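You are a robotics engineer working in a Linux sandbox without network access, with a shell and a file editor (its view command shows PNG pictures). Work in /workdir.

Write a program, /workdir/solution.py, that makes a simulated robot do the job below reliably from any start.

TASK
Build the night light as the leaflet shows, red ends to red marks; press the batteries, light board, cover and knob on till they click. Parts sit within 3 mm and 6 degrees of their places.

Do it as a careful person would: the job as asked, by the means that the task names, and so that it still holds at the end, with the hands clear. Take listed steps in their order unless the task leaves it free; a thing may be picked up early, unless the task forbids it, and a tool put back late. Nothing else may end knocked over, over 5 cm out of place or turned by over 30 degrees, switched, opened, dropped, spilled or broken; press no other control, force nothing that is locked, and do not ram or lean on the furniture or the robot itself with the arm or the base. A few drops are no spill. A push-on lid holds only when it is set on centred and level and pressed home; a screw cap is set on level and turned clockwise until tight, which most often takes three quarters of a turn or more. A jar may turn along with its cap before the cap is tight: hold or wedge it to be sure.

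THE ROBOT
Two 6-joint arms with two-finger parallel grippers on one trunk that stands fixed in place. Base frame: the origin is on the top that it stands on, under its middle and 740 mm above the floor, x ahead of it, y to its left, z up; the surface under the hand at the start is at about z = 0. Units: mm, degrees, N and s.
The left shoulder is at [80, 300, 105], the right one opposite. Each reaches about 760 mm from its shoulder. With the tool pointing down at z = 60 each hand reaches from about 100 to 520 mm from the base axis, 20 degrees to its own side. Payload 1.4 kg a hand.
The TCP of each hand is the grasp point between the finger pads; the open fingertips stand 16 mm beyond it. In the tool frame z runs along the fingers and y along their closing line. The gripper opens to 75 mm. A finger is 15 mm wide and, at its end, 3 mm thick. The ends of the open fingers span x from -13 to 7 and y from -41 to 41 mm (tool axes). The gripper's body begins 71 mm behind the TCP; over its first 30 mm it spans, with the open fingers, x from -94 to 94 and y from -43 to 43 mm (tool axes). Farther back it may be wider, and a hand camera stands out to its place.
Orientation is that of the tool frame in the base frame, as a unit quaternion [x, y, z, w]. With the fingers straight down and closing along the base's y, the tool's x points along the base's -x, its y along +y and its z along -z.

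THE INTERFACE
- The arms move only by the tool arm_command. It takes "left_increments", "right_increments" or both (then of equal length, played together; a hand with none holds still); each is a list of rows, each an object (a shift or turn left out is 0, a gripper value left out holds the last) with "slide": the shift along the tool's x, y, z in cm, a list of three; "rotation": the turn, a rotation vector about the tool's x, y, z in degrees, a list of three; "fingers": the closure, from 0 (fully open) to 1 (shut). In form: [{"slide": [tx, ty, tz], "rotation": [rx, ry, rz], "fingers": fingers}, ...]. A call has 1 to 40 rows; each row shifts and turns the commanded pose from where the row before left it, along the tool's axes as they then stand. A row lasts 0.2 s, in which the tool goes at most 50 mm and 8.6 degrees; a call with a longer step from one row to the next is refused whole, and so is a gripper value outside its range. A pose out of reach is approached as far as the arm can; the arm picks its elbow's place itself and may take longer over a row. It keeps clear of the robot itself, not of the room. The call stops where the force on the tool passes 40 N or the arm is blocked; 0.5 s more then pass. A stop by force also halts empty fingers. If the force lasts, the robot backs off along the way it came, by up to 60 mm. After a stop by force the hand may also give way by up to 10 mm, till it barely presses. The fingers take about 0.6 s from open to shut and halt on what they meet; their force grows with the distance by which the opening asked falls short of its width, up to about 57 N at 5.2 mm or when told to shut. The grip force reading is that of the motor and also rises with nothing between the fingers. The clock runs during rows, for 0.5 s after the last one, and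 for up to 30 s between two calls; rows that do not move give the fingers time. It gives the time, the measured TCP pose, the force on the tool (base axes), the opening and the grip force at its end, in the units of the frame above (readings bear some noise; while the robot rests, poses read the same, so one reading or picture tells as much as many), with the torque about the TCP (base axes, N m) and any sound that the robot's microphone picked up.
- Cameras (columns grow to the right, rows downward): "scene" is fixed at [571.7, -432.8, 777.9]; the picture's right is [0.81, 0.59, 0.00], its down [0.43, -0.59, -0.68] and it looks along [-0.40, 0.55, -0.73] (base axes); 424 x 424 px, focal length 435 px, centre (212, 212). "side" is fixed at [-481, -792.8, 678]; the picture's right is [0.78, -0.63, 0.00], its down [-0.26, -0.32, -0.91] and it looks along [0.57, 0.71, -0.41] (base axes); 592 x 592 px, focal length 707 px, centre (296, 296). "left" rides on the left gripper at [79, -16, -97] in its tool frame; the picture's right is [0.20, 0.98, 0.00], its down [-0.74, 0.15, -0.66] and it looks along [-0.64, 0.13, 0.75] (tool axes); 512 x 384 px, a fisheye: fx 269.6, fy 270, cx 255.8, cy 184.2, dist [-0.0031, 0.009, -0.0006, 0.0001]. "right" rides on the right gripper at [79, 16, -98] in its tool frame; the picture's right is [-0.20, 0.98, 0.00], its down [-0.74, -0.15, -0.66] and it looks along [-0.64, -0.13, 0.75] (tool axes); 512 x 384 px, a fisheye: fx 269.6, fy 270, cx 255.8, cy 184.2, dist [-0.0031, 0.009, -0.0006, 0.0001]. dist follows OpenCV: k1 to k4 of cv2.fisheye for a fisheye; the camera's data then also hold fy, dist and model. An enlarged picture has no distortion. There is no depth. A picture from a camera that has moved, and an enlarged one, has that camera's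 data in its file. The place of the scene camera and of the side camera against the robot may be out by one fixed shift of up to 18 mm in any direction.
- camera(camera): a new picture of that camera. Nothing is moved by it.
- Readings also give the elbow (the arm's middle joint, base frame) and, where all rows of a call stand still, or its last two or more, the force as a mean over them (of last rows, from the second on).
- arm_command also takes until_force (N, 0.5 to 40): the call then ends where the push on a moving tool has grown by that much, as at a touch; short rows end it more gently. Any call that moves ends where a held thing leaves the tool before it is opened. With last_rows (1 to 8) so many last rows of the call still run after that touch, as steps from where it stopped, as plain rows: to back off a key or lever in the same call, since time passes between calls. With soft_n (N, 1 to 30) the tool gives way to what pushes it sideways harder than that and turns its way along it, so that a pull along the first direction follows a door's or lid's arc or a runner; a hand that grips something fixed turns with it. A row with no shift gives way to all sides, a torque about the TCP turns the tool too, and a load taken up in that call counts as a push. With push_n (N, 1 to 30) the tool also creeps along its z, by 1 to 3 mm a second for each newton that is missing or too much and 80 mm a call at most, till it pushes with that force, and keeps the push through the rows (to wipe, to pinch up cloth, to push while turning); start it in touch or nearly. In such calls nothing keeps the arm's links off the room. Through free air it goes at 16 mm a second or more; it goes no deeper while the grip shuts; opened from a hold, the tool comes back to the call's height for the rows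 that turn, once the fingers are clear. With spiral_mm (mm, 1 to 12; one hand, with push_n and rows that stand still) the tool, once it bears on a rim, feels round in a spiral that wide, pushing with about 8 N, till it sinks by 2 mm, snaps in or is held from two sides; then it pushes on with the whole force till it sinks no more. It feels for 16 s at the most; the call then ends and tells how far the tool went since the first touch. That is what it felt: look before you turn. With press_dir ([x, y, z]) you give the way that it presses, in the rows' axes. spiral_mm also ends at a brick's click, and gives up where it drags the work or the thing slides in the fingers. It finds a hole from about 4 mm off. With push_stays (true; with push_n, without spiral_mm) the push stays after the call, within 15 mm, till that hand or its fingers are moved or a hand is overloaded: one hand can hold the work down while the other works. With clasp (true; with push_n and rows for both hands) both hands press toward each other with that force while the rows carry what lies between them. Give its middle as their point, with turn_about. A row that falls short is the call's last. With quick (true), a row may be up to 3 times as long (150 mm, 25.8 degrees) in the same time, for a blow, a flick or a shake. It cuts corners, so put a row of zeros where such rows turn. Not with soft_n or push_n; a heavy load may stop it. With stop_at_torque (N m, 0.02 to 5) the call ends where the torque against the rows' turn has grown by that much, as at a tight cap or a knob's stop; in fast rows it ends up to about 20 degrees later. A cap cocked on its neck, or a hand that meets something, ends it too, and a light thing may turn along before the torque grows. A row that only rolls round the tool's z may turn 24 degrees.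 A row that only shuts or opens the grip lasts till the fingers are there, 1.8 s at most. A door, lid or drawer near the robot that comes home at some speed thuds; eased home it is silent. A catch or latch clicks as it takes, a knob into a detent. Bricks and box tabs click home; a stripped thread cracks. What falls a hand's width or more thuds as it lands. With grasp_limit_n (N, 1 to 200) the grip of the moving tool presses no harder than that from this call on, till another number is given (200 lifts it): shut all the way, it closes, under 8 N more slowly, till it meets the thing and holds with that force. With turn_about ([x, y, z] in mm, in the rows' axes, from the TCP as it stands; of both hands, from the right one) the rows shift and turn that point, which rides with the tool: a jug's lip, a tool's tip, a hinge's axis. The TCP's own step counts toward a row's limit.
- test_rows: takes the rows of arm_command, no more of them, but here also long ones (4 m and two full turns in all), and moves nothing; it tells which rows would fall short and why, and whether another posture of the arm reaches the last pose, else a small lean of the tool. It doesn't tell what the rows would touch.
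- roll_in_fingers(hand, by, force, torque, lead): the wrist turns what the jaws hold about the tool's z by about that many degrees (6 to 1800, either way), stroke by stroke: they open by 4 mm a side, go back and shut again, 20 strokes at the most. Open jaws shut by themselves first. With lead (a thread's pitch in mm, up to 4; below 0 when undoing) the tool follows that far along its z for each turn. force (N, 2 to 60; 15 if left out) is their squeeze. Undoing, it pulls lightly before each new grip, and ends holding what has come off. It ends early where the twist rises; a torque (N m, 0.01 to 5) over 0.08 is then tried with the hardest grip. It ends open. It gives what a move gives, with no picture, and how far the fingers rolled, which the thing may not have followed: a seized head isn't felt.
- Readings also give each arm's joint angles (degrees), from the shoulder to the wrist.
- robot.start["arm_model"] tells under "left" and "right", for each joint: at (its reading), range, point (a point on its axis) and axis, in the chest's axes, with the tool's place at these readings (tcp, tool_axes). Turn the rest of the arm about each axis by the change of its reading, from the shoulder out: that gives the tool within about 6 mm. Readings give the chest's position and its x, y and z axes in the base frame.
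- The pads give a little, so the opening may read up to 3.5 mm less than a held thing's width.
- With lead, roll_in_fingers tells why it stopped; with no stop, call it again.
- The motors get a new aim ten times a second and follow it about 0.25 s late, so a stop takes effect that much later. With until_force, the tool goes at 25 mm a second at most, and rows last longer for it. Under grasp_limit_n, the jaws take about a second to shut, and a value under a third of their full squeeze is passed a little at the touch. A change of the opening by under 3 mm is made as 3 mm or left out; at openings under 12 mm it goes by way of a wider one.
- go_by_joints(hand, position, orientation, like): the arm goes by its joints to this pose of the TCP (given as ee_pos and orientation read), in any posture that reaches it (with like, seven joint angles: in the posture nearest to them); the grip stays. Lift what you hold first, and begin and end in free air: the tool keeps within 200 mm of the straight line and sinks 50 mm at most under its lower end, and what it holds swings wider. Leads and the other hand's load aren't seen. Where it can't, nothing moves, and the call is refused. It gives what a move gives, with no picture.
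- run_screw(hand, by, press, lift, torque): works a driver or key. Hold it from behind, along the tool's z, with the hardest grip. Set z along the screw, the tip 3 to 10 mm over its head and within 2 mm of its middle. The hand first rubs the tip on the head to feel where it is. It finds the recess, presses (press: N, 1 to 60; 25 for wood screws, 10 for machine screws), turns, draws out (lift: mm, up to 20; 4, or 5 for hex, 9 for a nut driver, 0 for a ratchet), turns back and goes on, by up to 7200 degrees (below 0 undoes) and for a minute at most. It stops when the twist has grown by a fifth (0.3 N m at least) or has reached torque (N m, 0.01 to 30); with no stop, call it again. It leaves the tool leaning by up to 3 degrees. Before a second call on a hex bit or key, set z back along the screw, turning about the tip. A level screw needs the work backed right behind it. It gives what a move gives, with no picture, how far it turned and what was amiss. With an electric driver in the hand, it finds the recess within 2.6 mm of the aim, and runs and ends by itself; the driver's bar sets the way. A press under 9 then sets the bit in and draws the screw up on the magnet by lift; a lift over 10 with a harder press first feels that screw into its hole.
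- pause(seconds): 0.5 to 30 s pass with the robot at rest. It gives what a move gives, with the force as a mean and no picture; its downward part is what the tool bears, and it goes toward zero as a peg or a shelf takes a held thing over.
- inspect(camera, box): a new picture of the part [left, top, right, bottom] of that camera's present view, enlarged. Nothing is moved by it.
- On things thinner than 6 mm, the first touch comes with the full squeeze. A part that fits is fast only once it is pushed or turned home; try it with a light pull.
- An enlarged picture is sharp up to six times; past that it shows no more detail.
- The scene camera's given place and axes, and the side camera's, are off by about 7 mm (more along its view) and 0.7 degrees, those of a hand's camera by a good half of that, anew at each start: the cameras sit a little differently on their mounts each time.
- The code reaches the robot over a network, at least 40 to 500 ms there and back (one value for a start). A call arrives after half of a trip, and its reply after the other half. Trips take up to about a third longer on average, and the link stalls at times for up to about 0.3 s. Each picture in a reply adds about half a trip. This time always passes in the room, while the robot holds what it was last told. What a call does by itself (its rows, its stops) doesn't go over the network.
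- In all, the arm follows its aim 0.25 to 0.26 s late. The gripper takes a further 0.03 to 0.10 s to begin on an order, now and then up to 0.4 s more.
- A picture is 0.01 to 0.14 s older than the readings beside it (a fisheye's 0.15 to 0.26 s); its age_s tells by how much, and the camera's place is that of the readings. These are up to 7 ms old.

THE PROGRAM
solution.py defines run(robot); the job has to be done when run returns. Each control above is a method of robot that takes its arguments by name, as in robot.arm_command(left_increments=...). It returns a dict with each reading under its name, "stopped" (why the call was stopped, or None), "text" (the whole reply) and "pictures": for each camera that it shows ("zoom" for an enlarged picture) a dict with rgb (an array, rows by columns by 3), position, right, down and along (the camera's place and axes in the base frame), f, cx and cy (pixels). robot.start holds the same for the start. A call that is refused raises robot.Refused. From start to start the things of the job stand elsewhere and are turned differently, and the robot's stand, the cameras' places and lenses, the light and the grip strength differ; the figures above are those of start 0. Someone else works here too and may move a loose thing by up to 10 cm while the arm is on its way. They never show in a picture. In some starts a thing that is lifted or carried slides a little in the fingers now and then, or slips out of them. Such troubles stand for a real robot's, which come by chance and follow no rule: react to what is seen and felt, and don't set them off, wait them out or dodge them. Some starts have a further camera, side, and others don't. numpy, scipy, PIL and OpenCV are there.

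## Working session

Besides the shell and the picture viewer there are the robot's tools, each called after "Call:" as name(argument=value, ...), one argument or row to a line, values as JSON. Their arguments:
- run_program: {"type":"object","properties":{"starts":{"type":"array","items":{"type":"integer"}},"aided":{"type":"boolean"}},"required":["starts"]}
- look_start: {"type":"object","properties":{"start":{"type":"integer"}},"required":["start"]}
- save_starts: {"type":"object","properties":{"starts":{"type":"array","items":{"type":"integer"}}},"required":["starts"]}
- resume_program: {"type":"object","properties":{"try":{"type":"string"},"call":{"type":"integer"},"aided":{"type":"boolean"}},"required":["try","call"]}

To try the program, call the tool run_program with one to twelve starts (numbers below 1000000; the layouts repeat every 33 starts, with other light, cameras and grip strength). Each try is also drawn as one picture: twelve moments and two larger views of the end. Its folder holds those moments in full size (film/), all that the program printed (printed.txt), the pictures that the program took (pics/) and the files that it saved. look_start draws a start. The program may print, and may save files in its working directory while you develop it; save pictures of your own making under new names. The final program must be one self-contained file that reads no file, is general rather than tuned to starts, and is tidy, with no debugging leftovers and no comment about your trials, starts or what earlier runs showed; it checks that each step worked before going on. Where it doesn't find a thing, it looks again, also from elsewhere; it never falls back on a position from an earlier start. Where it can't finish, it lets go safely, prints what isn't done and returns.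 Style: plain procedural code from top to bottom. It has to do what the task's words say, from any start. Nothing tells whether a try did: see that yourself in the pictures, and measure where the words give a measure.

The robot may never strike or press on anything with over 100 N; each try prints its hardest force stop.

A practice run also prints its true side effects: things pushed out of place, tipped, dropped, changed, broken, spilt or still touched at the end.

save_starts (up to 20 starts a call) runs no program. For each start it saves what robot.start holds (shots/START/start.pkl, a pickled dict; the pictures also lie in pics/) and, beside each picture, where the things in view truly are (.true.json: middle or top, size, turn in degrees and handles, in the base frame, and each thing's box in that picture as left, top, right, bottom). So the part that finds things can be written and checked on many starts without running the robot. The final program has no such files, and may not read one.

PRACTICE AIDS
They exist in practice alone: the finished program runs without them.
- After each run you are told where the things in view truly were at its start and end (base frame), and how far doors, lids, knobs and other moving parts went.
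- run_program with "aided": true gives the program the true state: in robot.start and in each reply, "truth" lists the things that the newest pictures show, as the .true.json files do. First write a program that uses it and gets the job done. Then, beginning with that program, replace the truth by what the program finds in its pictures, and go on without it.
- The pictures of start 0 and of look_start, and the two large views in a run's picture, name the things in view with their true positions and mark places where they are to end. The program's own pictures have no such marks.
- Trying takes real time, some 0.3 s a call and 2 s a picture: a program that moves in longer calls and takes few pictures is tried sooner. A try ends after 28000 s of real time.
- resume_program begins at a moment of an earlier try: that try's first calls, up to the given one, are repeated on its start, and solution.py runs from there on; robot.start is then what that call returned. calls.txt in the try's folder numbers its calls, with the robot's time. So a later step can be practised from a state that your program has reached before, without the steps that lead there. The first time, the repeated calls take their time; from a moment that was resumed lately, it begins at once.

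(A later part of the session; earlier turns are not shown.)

```bash
cd /workdir; cat lib/10* lib/20*
```

```text
"""Builds the night light: two batteries, light board, cover, knob and four panels go onto the lamp base.

All lengths are in mm. A pose is a 4 x 4 matrix; most functions also take stacks of poses.
"""
import cv2
import numpy as np
from scipy.spatial import ConvexHull
from scipy.spatial.transform import Rotation

X, Y, Z = range(3)
UP = np.array([0.0, 0.0, 1.0])


# ---------------------------------------------------------------- poses

def shift(x=0.0, y=0.0, z=0.0):
    offset = np.stack(np.broadcast_arrays(x, y, z), -1)
    T = np.tile(np.eye(4), offset.shape[:-1] + (1, 1))
    T[..., :3, 3] = offset
    return T


def turn(axis, degrees):
    angle, i, j = np.radians(degrees), (axis + 1) % 3, (axis + 2) % 3
    T = np.tile(np.eye(4), np.shape(angle) + (1, 1))
    T[..., i, i] = T[..., j, j] = np.cos(angle)
    T[..., j, i], T[..., i, j] = np.sin(angle), -np.sin(angle)
    return T


def pose(axes, position):
    T = shift(*position)
    T[:3, :3] = axes
    return T


def inv(T):
    return np.linalg.inv(T)


def apply(T, points):
    return np.asarray(points, float) @ np.swapaxes(T[..., :3, :3], -1, -2) + (T[..., None, :3, 3] if T.ndim > 2 else T[:3, 3])


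def nudge(step):
    """The pose that shifts by step[:3] and turns by the rotation vector step[3:] (degrees)."""
    step = np.asarray(step, float)
    T = shift(step[..., 0], step[..., 1], step[..., 2])
    T[..., :3, :3] = Rotation.from_rotvec(np.radians(step[..., 3:].reshape(-1, 3))).as_matrix().reshape(T.shape[:-2] + (3, 3))
    return T


def gap(A, B):
    """The step, in A's axes, that nudges A to B."""
    D = inv(A) @ B
    spin = Rotation.from_matrix(D[..., :3, :3].reshape(-1, 3, 3)).as_rotvec().reshape(D.shape[:-2] + (3,))
    return np.concatenate([D[..., :3, 3], np.degrees(spin)], -1)


def length(v):
    return np.linalg.norm(v, axis=-1)


def spread(mm, degrees):
    """Covariance of a pose."""
    return np.diag(np.r_[np.broadcast_to(mm, 3), np.broadcast_to(degrees, 3)] ** 2.0)


def ramp(x, low, high):
    return np.clip((x - low) / (high - low), 0.0, 1.0)


# ---------------------------------------------------------------- the arms

SIDE = {"left": 1.0, "right": -1.0}
FOOT = {hand: shift(60, 300 * side, 105) for hand, side in SIDE.items()}
SHOULDER, UPPER, FORE, BEND, WRIST = 20.0, 264.0, 252.25, 13.75, 74.0
WRIST_TO_TCP = shift(44.0, 0, 166.3)
JOINT_RANGE = np.array([(-148, 148), (-88, 118), (24, 175), (-88, 88), (-80, 80), (-118, 118)]).T
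DOWN = turn(Y, 180)
PAD = shift(z=10)


def frames(q, hand):
    """Frames of the upper arm, forearm, wrist link, roll housing and tool at the joint angles q."""
    q = np.moveaxis(np.asarray(q, float), -1, 0)
    upper = FOOT[hand] @ turn(Z, q[0]) @ shift(SHOULDER) @ turn(Y, q[1])
    fore = upper @ shift(z=UPPER) @ turn(Y, q[2] - BEND)
    wrist = fore @ shift(z=FORE) @ turn(Y, q[3] + BEND)
    housing = wrist @ shift(z=WRIST) @ turn(X, q[4])
    return upper, fore, wrist, housing, housing @ turn(Z, q[5]) @ WRIST_TO_TCP


def solve_joints(tool, hand):
    """Elbow-up joint angles for a tool pose; where the arm is too short, the elbow is straight."""
    W = inv(FOOT[hand]) @ tool @ inv(WRIST_TO_TCP)
    swing = np.degrees(np.arctan2(W[..., 1, 3], W[..., 0, 3]))
    M = turn(Z, -swing) @ W
    pitch = np.arctan2(-M[..., 0, 2], -M[..., 2, 2]) + np.pi
    r, z = M[..., 0, 3] - SHOULDER - WRIST * np.sin(pitch), M[..., 2, 3] - WRIST * np.cos(pitch)
    fold = np.arccos(np.clip((r * r + z * z - UPPER ** 2 - FORE ** 2) / (2 * UPPER * FORE), -1, 1))
    lift = np.arctan2(r, z) - np.arctan2(FORE * np.sin(fold), UPPER + FORE * np.cos(fold))
    tilt, roll = -np.arcsin(np.clip(M[..., 1, 2], -1, 1)), np.arctan2(M[..., 1, 0], M[..., 1, 1])
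    lift, fold, pitch, tilt, roll = np.degrees([lift, fold, pitch, tilt, roll])
    return np.stack([swing, lift, fold + BEND, pitch - lift - fold - BEND, tilt, roll], -1)


def joint_room(q):
    """Degrees by which the joints stay inside their working ranges."""
    return np.minimum(q - JOINT_RANGE[0], JOINT_RANGE[1] - q).min(-1)


# An arm's errors: joint offsets, the pose of its foot, the sag of four joints, and what is left over at the tool.
ARM_SPREAD = np.r_[2, 2, 2, 3.5, 3, 3, 12, 8, 8, 1, 1.5, 0.3, 0.4, 0.4, 1.5, 1.5, 0.7, 0.7, 0.7, 0.22, 0.22, 0.22]
OFFSETS, STAND, SAG, LEFT_OVER = slice(0, 6), slice(6, 12), slice(12, 16), slice(16, 22)


def joint_errors(errors, q, hand):
    *links, tool = frames(q, hand)
    weight = tool[..., :3, :] @ [-35, 0, -90, 1]
    levers = [np.cross(link[..., :3, axis], weight - link[..., :3, 3])[..., 2] for link, axis in zip(links, (Y, Y, Y, X))]
    sag = -errors[..., SAG] * np.stack(levers, -1) / 300
    return errors[..., OFFSETS] + np.concatenate([0 * sag[..., :1], sag, 0 * sag[..., :1]], -1)


def true_frames(errors, q, hand):
    """Where the links and the tool truly are when the joints read q."""
    stand = FOOT[hand] @ nudge(errors[..., STAND]) @ inv(FOOT[hand])
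    *links, tool = (stand @ link for link in frames(q + joint_errors(errors, q, hand), hand))
    return links + [tool @ nudge(errors[..., LEFT_OVER])]


def true_joints(errors, tool, hand):
    """What the joints must read for the tool to be truly at this pose."""
    stand = FOOT[hand] @ nudge(errors[STAND]) @ inv(FOOT[hand])
    q = solve_joints(inv(stand) @ tool @ inv(nudge(errors[LEFT_OVER])), hand)
    return q - joint_errors(errors, q - errors[OFFSETS], hand)


# ---------------------------------------------------------------- shapes made of convex solids

# name: log(R/G), log(B/G) and log brightness against the grey table, and the spread of the hue in degrees
COLOURS = {
    "table": (0, 0, 0, 0), "dark": (0, 0, -1.2, 0), "white": (0, 0, 0.3, 0), "metal": (0, 0, -0.1, 0),
    "shade": (0, 0, -1.0, 0), "red": (0.9, -0.05, -0.7, 16), "orange": (0.55, -0.55, -0.4, 22),
    "wood": (0.16, -0.40, -0.1, 16), "yellow": (0.17, -0.8, -0.1, 14), "brown": (0.33, -0.30, -0.9, 14),
    "green": (-0.6, -0.6, -0.7, 14), "cell": (-0.5, -0.28, -0.8, 16), "blue": (-0.45, 0.52, -0.5, 20),
    "purple": (0.38, 0.62, -0.7, 22), "paper": (0, 0, 0.2, 0)}
NAMES = list(COLOURS)
TONES = np.array(list(COLOURS.values()), float)
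CHROMA = np.exp(TONES[:, :3] @ [[2, -1, -1], [-1, -1, 2], [3, 3, 3]] / 3) @ (np.eye(3) - 1 / 3)


def box(x, y, z):
    return np.array([(i, j, k) for i in x for j in y for k in z], float)


def drum(x, y, z, radius, sides=24):
    """An upright cylinder."""
    a = np.arange(sides) * 2 * np.pi / sides
    return np.array([(x + radius * np.cos(t), y + radius * np.sin(t), k) for k in z for t in a])


def patch(x, y, z):
    """A printed mark on a level face."""
    return box(x, y, (z, z + 0.05))


def model_of(solids):
    """Planes and edges of a list of (corner points, colour name)."""
    planes, first, ends, normals, owner, count = [], [], [], [], [], 0
    for n, (points, _) in enumerate(solids):
        hull = ConvexHull(points)
        eq = hull.equations
        face = (np.abs(eq[:, None] - eq[None]).max(-1) < 1e-6).argmax(1)
        first.append(sum(map(len, planes)))
        planes.append(eq[np.unique(face)])
        for i, beside in enumerate(hull.neighbors):
            for k, j in enumerate(beside):
                if i < j and face[i] != face[j]:
                    ends.append(count + np.delete(hull.simplices[i], k))
                    normals.append((eq[i, :3], eq[j, :3]))
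                    owner.append(n)
        count += len(points)
    return {"points": np.vstack([p for p, _ in solids]), "planes": np.vstack(planes).astype(np.float32),
            "first": np.array(first), "ends": np.array(ends), "normals": np.array(normals), "owner": np.array(owner),
            "colour": np.array([NAMES.index(c) for _, c in solids])}


# ---------------------------------------------------------------- the kit

PANELS = {"wave": "blue", "hill": "green", "mountain": "purple", "sun": "orange"}
BATTERIES = ("first battery", "second battery")
SLOT_Y, RACK_Y, TAB = (2.5, 13.5, 24.5, 35.5), (-69, -23, 23, 69), 14.0
SHEET = shift(y=-96.5) @ turn(X, 62)


def base_solids():
    solids = [(box((-75, 75), (-50, 50), (0, 10)), "wood"),
              (np.vstack([box((-71.6, 71.6), (-46.6, 46.6), (10, 13)), box((-68.6, 68.6), (-43.6, 43.6), (16,))]), "dark"),
              (patch((-56.2, -48), (2.9, 35.1), 16), "red"), (drum(0, -28, (16, 30), 7.4, 12), "dark"),
              (drum(0, -28, (30, 30.5), 7.4, 12), "metal"), (drum(0, -28, (30.5, 53), 3, 12), "metal")]
    for side in (-1, 1):
        x = 40.1 * side
        solids += [(patch((-37.2, -26.9), (19 + 2.9 * side, 19 + 9.1 * side), 16), "yellow"),
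                   (patch((x - 25.2, x - 16), (-11.7, -9.5), 16), "white"),
                   (patch((x + 16.1, x + 23.5), (-10, -7.3), 16), "red"), (patch((x + 18.5, x + 21.1), (-12.3, -4.9), 16), "red"),
                   (box((x + 25.8, x + 28.5), (-33.9, -22.1), (16, 30.7)), "red"),
                   (box((x - 25.8, x - 28.5), (-33.9, -22.1), (16, 30.7)), "metal"),
                   (box((-44.5, 44.5), (19 + 19 * side, 19 + 22.3 * side), (16, 19)), "dark"),
                   (box((41 * side, 44.5 * side), (0, 38), (16, 19)), "dark")]
        solids += [(box((x + 18 * a, x + 24 * a), (-28 + 7.6 * b, -28 + 10 * b), (16, 26)), "dark")
                   for a in (-1, 1) for b in (-1, 1)]
    return solids


def cover_solids():
    slots = [(patch((-30.5, 30.5), (y - 2.45, y + 2.45), 43.2), "shade") for y in SLOT_Y]
    return [(box((-75, 75), (-50, 50), (0, 31.8)), "wood"), (box((-42, 42), (-5.7, 43.7), (31.8, 43.2)), "wood"),
            (drum(0, -28, (31.8, 31.85), 4.55, 12), "shade")] + slots


def board_solids():
    diodes = [(patch((x - 1.8, x + 1.8), (y - 1.85, y + 1.85), 14.3), "yellow")
              for x in -21 + 10.41 * np.arange(6) for y in (-7.77, 7.77)]
    return [(box((-40, 40), (-18, 18), (0, 14.25)), "white"), (patch((-37.8, -28.6), (-16.2, 16.2), 14.3), "red")] + diodes


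def battery_solids():
    return [(drum(0, 0, ends, 7.1)[:, [2, 0, 1]], colour) for ends, colour in (((-25, 10.35), "cell"), ((10.35, 24.25), "red"))]


def knob_solids():
    return [(np.vstack([drum(0, 0, (0, 15), 10.9), drum(0, 0, (17,), 9.4)]), "dark")]


def panel_top(name, x):
    """Height of a panel's upper edge over the foot of its tab."""
    x = np.abs(x)
    if name == "wave":
        return 45 + 4 * np.cos(2 * np.pi * x / 30)
    if name == "hill":
        return 64 - 9 * np.cos(2 * np.pi * x / 70)
    if name == "mountain":
        return np.interp(x, (0, 22, 38, 60), (100, 78, 90, 70))
    return np.where(x <= 42, 86 + np.sqrt(np.maximum(42 ** 2 - x ** 2, 0)), 80)


def slab(outline):
    return np.array([(x, y, z) for x, z in outline for y in (-2, 2)], float)


def panel_solids(name):
    if name == "sun":
        arc = np.linspace(0, np.pi, 19)
        pieces = [box((-60, 60), (-2, 2), (TAB, 80)), slab([(42, 70), *zip(42 * np.cos(arc), 86 + 42 * np.sin(arc)), (-42, 70)])]
    else:
        x = {"wave": np.linspace(-60, 60, 25), "hill": np.linspace(-60, 60, 19), "mountain": (-60, -38, -22, 0, 22, 38, 60)}[name]
        pieces = [slab([(a, TAB), (b, TAB), (a, panel_top(name, a)), (b, panel_top(name, b))]) for a, b in zip(x, x[1:])]
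    return [(piece, PANELS[name]) for piece in [box((-30, 30), (-2, 2), (0, TAB))] + pieces]


def rack_solids():
    walls = [(box((-35, 35), (y + 2.5 * side, y + 8.5 * side), (6, 19)), "brown") for y in RACK_Y for side in (-1, 1)]
    return [(box((-35, 35), (-87, 87), (0, 6)), "brown")] + walls


def rest_solids():
    return [(box((-32, 32), (-40, 40), (0, 3)), "brown")]


def leaflet_solids():
    return [(apply(SHEET, box((-210, 210), (0, 297), (-3, 0))), "paper")]


def hand_solids(opening):
    """The fingers and the gripper's body in the tool's frame."""
    sections = ((15.5, -4.7, 6.1, 0.1, 2.95), (2, -16.6, 6.15, 0, 5.25), (-13, -30.35, 6.55, 0.9, 7.9),
                (-46, -60.3, 6.2, 2.9, 22.05), (-58, -76.3, 6.2, 3.9, 26.5))
    solids = [(box((-94, 8), (-70, 70), (-92, -58)), "dark")]
    for side in (-1, 1):
        rings = [box((x0, x1), (side * (opening / 2 + y0), side * (opening / 2 + y1)), (z,)) for z, x0, x1, y0, y1 in sections]
        solids += [(np.vstack(pair), "dark") for pair in zip(rings, rings[1:])]
    return solids


SOLIDS = {"leaflet": leaflet_solids(), "base": base_solids(), "cover": cover_solids(), "rack": rack_solids(), "rest": rest_solids(),
          "board": board_solids(), **{name: battery_solids() for name in BATTERIES}, "knob": knob_solids(),
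          **{name: panel_solids(name) for name in PANELS}}
MODELS = {name: model_of(solids) for name, solids in SOLIDS.items()}
PLAIN_COVER = model_of(SOLIDS["cover"][:-len(SLOT_Y)])

# Plainer shapes, to keep clear of.
BULK = {name: model_of([(points, "dark") for points in solids]) for name, solids in {
    "base": [box((-75, 75), (-50, 50), (0, 16)), box((-45, 45), (-3, 41), (0, 19)), box((-7, 7), (-35, -21), (0, 31)),
             box((-3, 3), (-31, -25), (0, 53))]
            + [box((x + 18 * a, x + 29 * a), (-38, -18), (0, 31)) for x in (-40, 40) for a in (-1, 1)],
    "cover": [box((-75, 75), (-50, 50), (0, 32)), box((-42, 42), (-5.7, 43.7), (0, 44))],
    "rack": [box((-35, 35), (-87, 87), (0, 19))], "board": [box((-40, 40), (-18, 18), (0, 14.3))],
    **{name: [drum(0, 0, (-25, 25), 7.3, 12)[:, [2, 0, 1]]] for name in BATTERIES}, "knob": [drum(0, 0, (0, 17), 11.2, 12)],
    "rest": [box((-32, 32), (-40, 40), (0, 3))] + [box((8 * a, 24 * a), (-32, 32), (0, 13)) for a in (-1, 1)],
    "leaflet": [np.vstack([box((-218, 218), (-105, 105), (0,)), box((-218, 218), (32, 55), (272,))])],
    "wave": [box((-60, 60), (-2, 2), (0, 49))], "hill": [box((-60, 60), (-2, 2), (0, 73))],
    "mountain": [slab([(-60, 0), (60, 0), (60, 70), (38, 90), (0, 100), (-38, 90), (-60, 70)])],
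    "sun": [box((-60, 60), (-2, 2), (0, 80)), drum(0, 86, (-2, 2), 43, 12)[:, [0, 2, 1]]]}.items()}

# In the order of the leaflet: what each part goes onto, and its place there.
PLACES = {"first battery": ("base", shift(-40.1, -28, 27.5)), "second battery": ("base", shift(40.1, -28, 27.5)),
          "board": ("base", shift(0, 19, 16)), "cover": ("base", shift(0, 0, 10)), "knob": ("cover", shift(0, -28, 33)),
          **{name: ("cover", shift(0, y, 30)) for name, y in zip(PANELS, SLOT_Y)}}
RACKED = {name: ("rack", shift(0, y, 6)) for name, y in zip(PANELS, RACK_Y)}
```

```bash
cd /workdir; cat lib/30* lib/35* 
```

```text
# ---------------------------------------------------------------- pictures

def log_colour(rgb):
    v = np.log(np.asarray(rgb, np.float32) + 6.0)
    return np.stack([v[..., 0] - v[..., 1], v[..., 2] - v[..., 1], v.mean(-1)], -1)


def table_tone(rgb):
    """Tone of the grey table: the commonest near-neutral colour among the brighter pixels."""
    f = log_colour(cv2.GaussianBlur(rgb, (0, 0), 1.5)[::3, ::3]).reshape(-1, 3)
    f = f[(np.hypot(f[:, 0] - 0.05, f[:, 1] + 0.05) < 0.27) & (f[:, 2] > 4.3)]
    if len(f) < 100:
        return np.array([0.03, -0.03, 5.0], np.float32)
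    tone = np.median(f, 0)
    for _ in range(3):
        near = f[np.hypot(f[:, 0] - tone[0], f[:, 1] - tone[1]) < 0.06]
        tone = np.median(near, 0) if len(near) else tone
    return tone


def prepare(picture, usual=None):
    """A picture with its colours put relative to the table's; usual is the tone that this camera mostly shows."""
    pic = dict(picture)
    rgb = np.ascontiguousarray(picture["rgb"])
    tone = table_tone(rgb)
    if usual is not None and (length(tone[:2] - usual[:2]) > 0.06 or abs(tone[2] - usual[2]) > 0.35):
        tone = usual
    smooth = cv2.GaussianBlur(rgb.astype(np.float32), (0, 0), 0.7)
    pic["tone"] = tone
    pic["feature"] = log_colour(smooth) - tone
    pic["balanced"] = smooth * np.exp(-np.array([tone[0], 0, tone[1]], np.float32) - tone[2])
    pic["size"], pic["open"] = np.array(rgb.shape[1::-1]), np.ones(rgb.shape[:2], np.float32)
    pic["camera"] = pose(np.array([picture["right"], picture["down"], picture["along"]]).T, picture["position"])
    return pic


def project(pic, P):
    """Pixel of points given in the camera's frame."""
    P = np.asarray(P, float)
    if pic.get("model") == "fisheye":
        r = np.hypot(P[..., 0], P[..., 1]) + 1e-9
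        a = np.arctan2(r, P[..., 2])
        k = a * np.polyval(np.r_[pic["dist"][::-1], 1.0], np.minimum(a * a, 2.0)) / r
    else:
        k = 1.0 / np.maximum(P[..., 2], 1e-3)
    return np.stack([pic["cx"] + pic["f"] * k * P[..., 0], pic["cy"] + pic.get("fy", pic["f"]) * k * P[..., 1]], -1) - 0.5


def rays(pic, uv):
    """Unit directions of pixels in the camera's frame."""
    m = (np.asarray(uv, float) + 0.5 - [pic["cx"], pic["cy"]]) / [pic["f"], pic.get("fy", pic["f"])]
    if pic.get("model") == "fisheye":
        r = np.hypot(m[..., 0], m[..., 1]) + 1e-9
        a = r
        for _ in range(3):
            a = r / np.polyval(np.r_[pic["dist"][::-1], 1.0], a * a)
        return np.concatenate([m * (np.sin(a) / r)[..., None], np.cos(a)[..., None]], -1)
    d = np.concatenate([m, np.ones(m.shape[:-1] + (1,))], -1)
    return d / length(d)[..., None]


def inside(pic, uv, border=0.0):
    return np.all((uv >= border) & (uv <= pic["size"] - 1 - border), -1)


def sample(image, uv):
    uv = uv.astype(np.float32)
    return cv2.remap(image, uv[..., 0], uv[..., 1], cv2.INTER_LINEAR, borderMode=cv2.BORDER_REPLICATE)


def likeness(feature, colour):
    """From 0 to 1: how much these pixels look like the colour with this number."""
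    a, b, light = feature[..., 0], feature[..., 1], feature[..., 2]
    ra, rb, _, width = TONES[colour]
    strength, name = np.hypot(a, b), NAMES[colour]
    if width:
        off = np.degrees(np.arctan2(a * rb - b * ra, a * ra + b * rb))
        like = ramp(strength / np.hypot(ra, rb), 0.2, 0.6) * np.exp(-0.5 * (off / width) ** 2)
        return like * ramp(strength, 1.05, 0.8) if name in ("wood", "brown") else like
    grey = ramp(strength, 0.3, 0.15)
    if name == "dark":
        return grey * ramp(light, -0.3, -0.9)
    if name == "shade":
        return ramp(light, -0.3, -0.9)
    if name in ("white", "paper"):
        return grey * ramp(light, -0.5, 0.15)
    return grey * ramp(light, -1.1, -0.6)


def colour_map(pic, colour, blur):
    key = ("map", colour, blur)
    if key not in pic:
        pic[key] = cv2.GaussianBlur(likeness(pic["feature"], colour).astype(np.float32), (0, 0), blur)
    return pic[key]


# ---------------------------------------------------------------- fitting a shape to a picture

def cast_rays(model, T, directions):
    """Distance to the model at pose T (camera frame) along each ray, and the solid that is met (-1: none)."""
    back = inv(T)
    planes = model["planes"]
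    toward = (directions @ back[:3, :3].T).astype(np.float32) @ planes[:, :3].T
    toward[toward == 0] = 1e-9
    t = -(planes[:, :3] @ back[:3, 3].astype(np.float32) + planes[:, 3]) / toward
    enter = np.maximum.reduceat(np.where(toward < 0, t, -np.inf), model["first"], axis=1)
    leave = np.minimum.reduceat(np.where(toward > 0, t, np.inf), model["first"], axis=1)
    enter[(enter > leave) | (enter < 0)] = np.inf
    distance = enter.min(1)
    return distance, np.where(np.isfinite(distance), enter.argmin(1), -1)


def colours_along(scene, directions):
    """Distance, model number and colour that each ray meets first in a list of (model, pose)."""
    distance = np.full(len(directions), np.inf)
    which, colour = np.full(len(directions), -1), np.zeros(len(directions), int)
    for n, (model, T) in enumerate(scene):
        d, solid = cast_rays(model, T, directions)
        nearer = d < distance
        distance[nearer], which[nearer], colour[nearer] = d[nearer], n, model["colour"][solid[nearer]]
    return distance, which, colour


def outline_samples(pic, model, T, others, spacing=7.0):
    """Points on the visible edges where the model's colour changes, with both colours and the edge's normal."""
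    eye = inv(T)[:3, 3]
    A, B = model["points"][model["ends"]].transpose(1, 0, 2)
    facing = np.einsum("ijk,ik->ij", model["normals"], eye - A) > 0
    ahead = (apply(T, A)[:, 2] > 20) & (apply(T, B)[:, 2] > 20)
    edge = np.flatnonzero((facing[:, 0] != facing[:, 1]) & ahead)
    pixels = length(project(pic, apply(T, A[edge])) - project(pic, apply(T, B[edge])))
    count = np.where(pixels > 2.5, np.clip(np.round(pixels / spacing), 1, 120), 0).astype(int)
    edge = np.repeat(edge, count)
    t = (np.arange(len(edge)) - np.repeat(np.cumsum(count) - count, count) + 0.5) / np.repeat(count, count)
    P = A[edge] + t[:, None] * (B - A)[edge]
    uv = project(pic, apply(T, P))
    keep = inside(pic, uv, 4)
    edge, t, P, uv = edge[keep], t[keep], P[keep], uv[keep]
    way = project(pic, apply(T, P + 1e-3 * (B - A)[edge])) - uv
    normal = way[:, ::-1] * [1, -1] / (length(way)[:, None] + 1e-12)
    outward = model["normals"][edge].sum(1)
    normal *= np.sign(np.sum((project(pic, apply(T, P + 0.01 * outward)) - uv) * normal, 1))[:, None]
    probes = rays(pic, uv[None] + np.array([-2.2, -0.3, 0.3, 2.2])[:, None, None] * normal).reshape(-1, 3)
    distance, which, colour = (v.reshape(4, -1) for v in colours_along([(model, T)] + list(others), probes))
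    own, depth = model["colour"][model["owner"][edge]], length(apply(T, P))
    keep = (which[1] == 0) & (colour[0] == own) & (colour[1] == own) & (colour[2] != own) & (colour[2] == colour[3])
    keep &= (distance[1] > depth - 4.0) & (distance[2] > depth - 1.5) & (distance[3] > depth - 4.0)
    for side in (-7.0, 7.0):
        keep &= colours_along(others, rays(pic, uv + side * normal))[0] > depth - 2.0
    return {"edge": edge[keep], "t": t[keep], "P": P[keep], "normal": normal[keep], "own": own[keep], "beyond": colour[2][keep]}


def find_edges(pic, samples, uv, reach):
    """Offset along each sample's normal to the best edge between its two colours, and how sure that is."""
    steps = np.arange(-reach - 3, reach + 4.0)
    line = uv[:, None] + steps[None, :, None] * samples["normal"][:, None]
    across = samples["normal"][:, None, ::-1] * [1.2, -1.2]
    rgb, feature = (sum(sample(pic[k], line + s * across) for s in (-1, 0, 1)) / 3 for k in ("balanced", "feature"))
    signal, score = np.zeros(line.shape[:2]), np.zeros((len(uv), len(steps) - 4))
    for own, beyond in set(zip(samples["own"], samples["beyond"])):
        m = (samples["own"] == own) & (samples["beyond"] == beyond)
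        tinted = [(c, sign) for c, sign in ((own, 1), (beyond, -1)) if TONES[c, 3]]
        brighter = np.sign(TONES[own, 2] - TONES[beyond, 2])
        if not tinted or "shade" in (NAMES[own], NAMES[beyond]) or (NAMES[own], NAMES[beyond]) == ("dark", "wood"):
            signal[m] = brighter * rgb[m].mean(-1)
            light = brighter * feature[m][..., 2]
            score[m] = ramp(light[:, :-4] - light[:, 4:], 0.05, 0.4)
            if NAMES[own] == "dark" and not tinted:
                score[m] *= ramp(np.hypot(feature[m][:, :-4, 0], feature[m][:, :-4, 1]), 0.45, 0.25)
            continue
        hue = CHROMA[own] - CHROMA[beyond]
        signal[m] = rgb[m] @ (hue / length(hue))
        for c, sign in tinted:
            like = sign * likeness(feature[m], c)
            score[m] += ramp(like[:, :-4] - like[:, 4:], 0.05, 0.5) / len(tinted)
    slope = signal[:, 1:-3] - signal[:, 3:-1]
    left, mid, right = slope[:, :-2], slope[:, 1:-1], slope[:, 2:]
    peak = (mid >= left) & (mid > right) & (mid > 0.01)
    offset = steps[3:-3] + np.where(peak, 0.5 * (left - right) / np.minimum(left - 2 * mid + right, -1e-9), 0)
    sure = peak * score[:, 1:-1] * np.sqrt(np.maximum(mid, 0) / (mid.max(1, keepdims=True).clip(1e-6)))
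    sure *= inside(pic, line[:, 3:-3], 2)
    best = (sure * np.exp(-0.5 * (offset / (0.7 * reach)) ** 2)).argmax(1)
    rows = np.arange(len(uv))
    return offset[rows, best], sure[rows, best]


def edge_slopes(pic, T, P, normal):
    """Pixels of the points, and how they move along their normals with each part of a nudge."""
    C = apply(T, P)
    uv = project(pic, C)
    g = np.stack([np.sum((project(pic, C + 0.01 * axis) - uv) * normal, 1) / 0.01 for axis in T[:3, :3].T], 1)
    return uv, np.hstack([g, np.radians(np.cross(P, g))])


def fit_pose(pic, model, T, doubt, others=(), prior=None, reaches=(12, 12, 8, 5, 4, 3)):
    """Refine the model's pose T in the camera's frame by its edges. doubt is the covariance of the prior pose.

    Gives the pose, its covariance, the share of its edge points that were found, and their number; also the step
    from there to the pose that the edges alone tell, with its covariance (noise)."""
    prior = T if prior is None else prior
    known, close = inv(doubt), max(1.5, 0.3 * pic["f"] / length(T[:3, 3]))
    for n, reach in enumerate(reaches):
        if n % 2 == 0:
            samples = outline_samples(pic, model, T, others)
        if len(samples["P"]) < 8:
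            return {"pose": prior, "doubt": doubt, "share": 0.0, "count": 0}
        uv, J = edge_slopes(pic, T, samples["P"], samples["normal"])
        offset, sure = find_edges(pic, samples, uv, reach)
        step, pull = np.zeros(6), gap(T, prior)
        for scale in (reach, 0.6 * reach, max(0.4 * reach, close), max(0.4 * reach, close)):
            weight = sure * np.maximum(1 - ((offset - J @ step) / (1.5 * scale)) ** 2, 0) ** 2
            weight *= min(1.0, 80.0 / (weight.sum() + 1e-9))
            total = known + J.T @ (weight[:, None] * J)
            step = np.linalg.solve(total, known @ pull + J.T @ (weight * offset))
        T = T @ nudge(step)
        found = (sure > 0.2) & (np.abs(offset - J @ step) < close)
    noise = inv(total - known + 1e-5 * np.eye(6))
    return {"pose": T, "doubt": inv(total), "share": float(found.mean()), "count": int(found.sum()),
            "step": noise @ J.T @ (weight * (offset - J @ step)), "noise": noise}


def match_colours(pic, model, T, others, reach):
    """Slide the model's coloured patches over the picture by up to reach pixels: best score and moved pose."""
    uv = project(pic, apply(T, model["points"]))
    low, high = uv.min(0), uv.max(0)
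    rim = 0.15 * max(high - low)
    low, high = np.maximum(low - rim, -reach), np.minimum(high + rim, pic["size"] + reach)
    if (high - low).min() < 4:
        return 0.0, T
    cell = max(1.0, np.sqrt(np.prod(high - low) / 1500))
    grid = np.stack(np.meshgrid(np.arange(low[0], high[0], cell), np.arange(low[1], high[1], cell)), -1)
    _, solid = cast_rays(model, T, rays(pic, grid).reshape(-1, 3))
    label = np.where(solid >= 0, model["colour"][solid], -1).reshape(grid.shape[:2])
    n = int(np.ceil(reach / cell))
    wide = np.stack(np.meshgrid(*(low[k] + cell * np.arange(-n, label.shape[1 - k] + n) for k in (0, 1))), -1)
    behind = colours_along(others, rays(pic, wide).reshape(-1, 3))[0] > length(apply(T, model["points"])).min()
    seen = (inside(pic, wide) & behind.reshape(wide.shape[:2])).astype(np.float32)
    score, shares = np.zeros((2 * n + 1, 2 * n + 1)), 0.0
    for colour in np.unique(label[label >= 0]):
        area = (label == colour).astype(np.float32)
        ring = cv2.dilate(area, np.ones((7, 7))) - area
        like = sample(colour_map(pic, colour, round(0.5 * cell + 0.5)), wide) * seen
        means = [cv2.matchTemplate(like, m, cv2.TM_CCORR) / (cv2.matchTemplate(seen, m, cv2.TM_CCORR) + 0.25 * m.sum() + 1)
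                 for m in (area, ring)]
        share = min(area.sum(), 25.0) * (1.0 if TONES[colour, 3] or NAMES[colour] == "dark" else 0.3)
        score += 1.25 * share * (means[0] - means[1])
        shares += share
    if not shares:
        return 0.0, T
    v, u = np.unravel_index(score.argmax(), score.shape)
    middle = (low + high) / 2
    a, b = rays(pic, middle), rays(pic, middle + cell * np.array([u - n, v - n]))
    return float(score.max() / shares), nudge(np.r_[0, 0, 0, np.degrees(np.cross(a, b))]) @ T


# ---------------------------------------------------------------- the leaflet, which stands in the arms' way

LEAFLET_FACE = """
..............................
.:::::...:::..................
......:::....:::.....::.....:.
..............................
..++:....++:.....:::....WWWw..
.+#+###::+++++:.:+++:..wWWWWw.
.:++##+.::++++.:+++++:.:++W+:.
.....:......:.....:::....:::..
......:::.....::.....::.....:.
......::.............:......:.
..ww:.....+b:....+gg.....pp...
.ww++www..:++....:++.....++...
.wwwwwww.wwwww...w::w...w:::..
.wwwwwww..:ww....:ww....:ww...
.:....w:...........::.:.......
......:w....:ow.....wwwwwwww..
...wo.......#p+.....wWWWoWWw..
...:o:.....:bb#.....ww++++Ww..
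...:+:.....WW++w....wWWWWWWw..
...www.....wWWW.....wWWWWWWw..
..............................""".split()
INKS = {".": (0, 0, -0.05), ":": (0, 0, -0.34), "+": (0.04, -0.03, -0.73), "#": (0, 0, -1.14), "w": (0.07, -0.11, -0.32),
        "W": (0.16, -0.24, -0.66), "b": (-0.15, 0.2, -1), "g": (-0.19, -0.18, -0.74), "p": (0.12, 0.21, -0.96), "o": (0.32, -0.15, -0.79)}


def leaflet_match(pic, poses, columns, blur):
    """How well the picture agrees with the leaflet's face at each of these poses in the camera's frame."""
    stress = np.float32([2.5, 2.5, 1])
    face = np.float32([[INKS[c] for c in row] for row in LEAFLET_FACE]) * stress
    face = cv2.resize(face, (columns, round(0.7 * columns)), interpolation=cv2.INTER_AREA)
    x, y = np.meshgrid(*((np.arange(n) + 0.5) / n for n in face.shape[1::-1]))
    points, face = apply(SHEET, np.stack([420 * x - 210, 297 - 297 * y, 0 * x], -1).reshape(-1, 3)), face.reshape(-1, 3)
    if ("ink", blur) not in pic:
        ink = pic["feature"] * stress
        ink[..., 2] -= cv2.blur(cv2.morphologyEx(ink[..., 2], cv2.MORPH_CLOSE, np.ones((41, 41))), (21, 21))
        pic["ink", blur] = cv2.GaussianBlur(ink, (0, 0), blur)
    scores = []
    for part in np.array_split(poses, len(poses) // 4000 + 1):
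        uv = project(pic, apply(part, points))
        seen = (inside(pic, uv) * sample(pic["open"], uv))[..., None].astype(np.float32)
        count = seen.sum(1, keepdims=True) + 1e-3
        a, b = (seen * (v - (seen * v).sum(1, keepdims=True) / count) for v in (sample(pic["ink", blur], uv), face))
        match = (a * b).sum((1, 2)) / np.sqrt(((a * a).sum((1, 2)) + 0.01 * count[:, 0, 0]) * (b * b).sum((1, 2)) + 1e-6)
        scores.append(match * ramp(count[:, 0, 0] / len(points), -0.1, 0.45))
    return np.concatenate(scores)


def refine_leaflet(pic, T, mm, degrees, random):
    """The best pose of the leaflet near T in the camera's frame, and how well it agrees."""
    steps, size = np.zeros((1, 6)), np.array([mm, mm, 0.5 * mm, 0.3 * degrees, 0.3 * degrees, degrees])
    for n in range(12):
        steps = np.vstack([steps[:1], steps[random.integers(len(steps), size=200)] + random.normal(0, 1, (200, 6)) * size * 0.72 ** n])
        scores = leaflet_match(pic, T @ nudge(steps), *((15, 4.0) if n < 3 else (30, 1.8)))
        steps = steps[np.argsort(0.004 * length(steps / size) ** 2 - scores)[:12]]
    return T @ nudge(steps[0]), float(scores.max())


def spot_leaflet(pic, camera, random):
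    """The likeliest pose of the leaflet in the frame of a camera at this pose, and how well it agrees."""
    x, y, facing = (v.ravel() for v in np.meshgrid(np.arange(240, 900, 20), np.arange(-660, 661, 20), np.arange(-72, 73, 8)))
    poses = inv(camera) @ shift(x, y) @ turn(Z, np.degrees(np.arctan2(y, x)) - 90 + facing)
    poses = poses[inside(pic, project(pic, apply(poses @ SHEET, [(0, 120, 0)])[:, 0]), -40)]
    if not len(poses):
        return np.eye(4), 0.0
    scores, found = leaflet_match(pic, poses, 15, 4.0), []
    for _ in range(4):
        T = poses[scores.argmax()]
        found.append(refine_leaflet(pic, T, 14.0, 5.0, random))
        scores[length(poses[:, :3, 3] - T[:3, 3]) < 50] = -1
    return max(found, key=lambda match: match[1])
```

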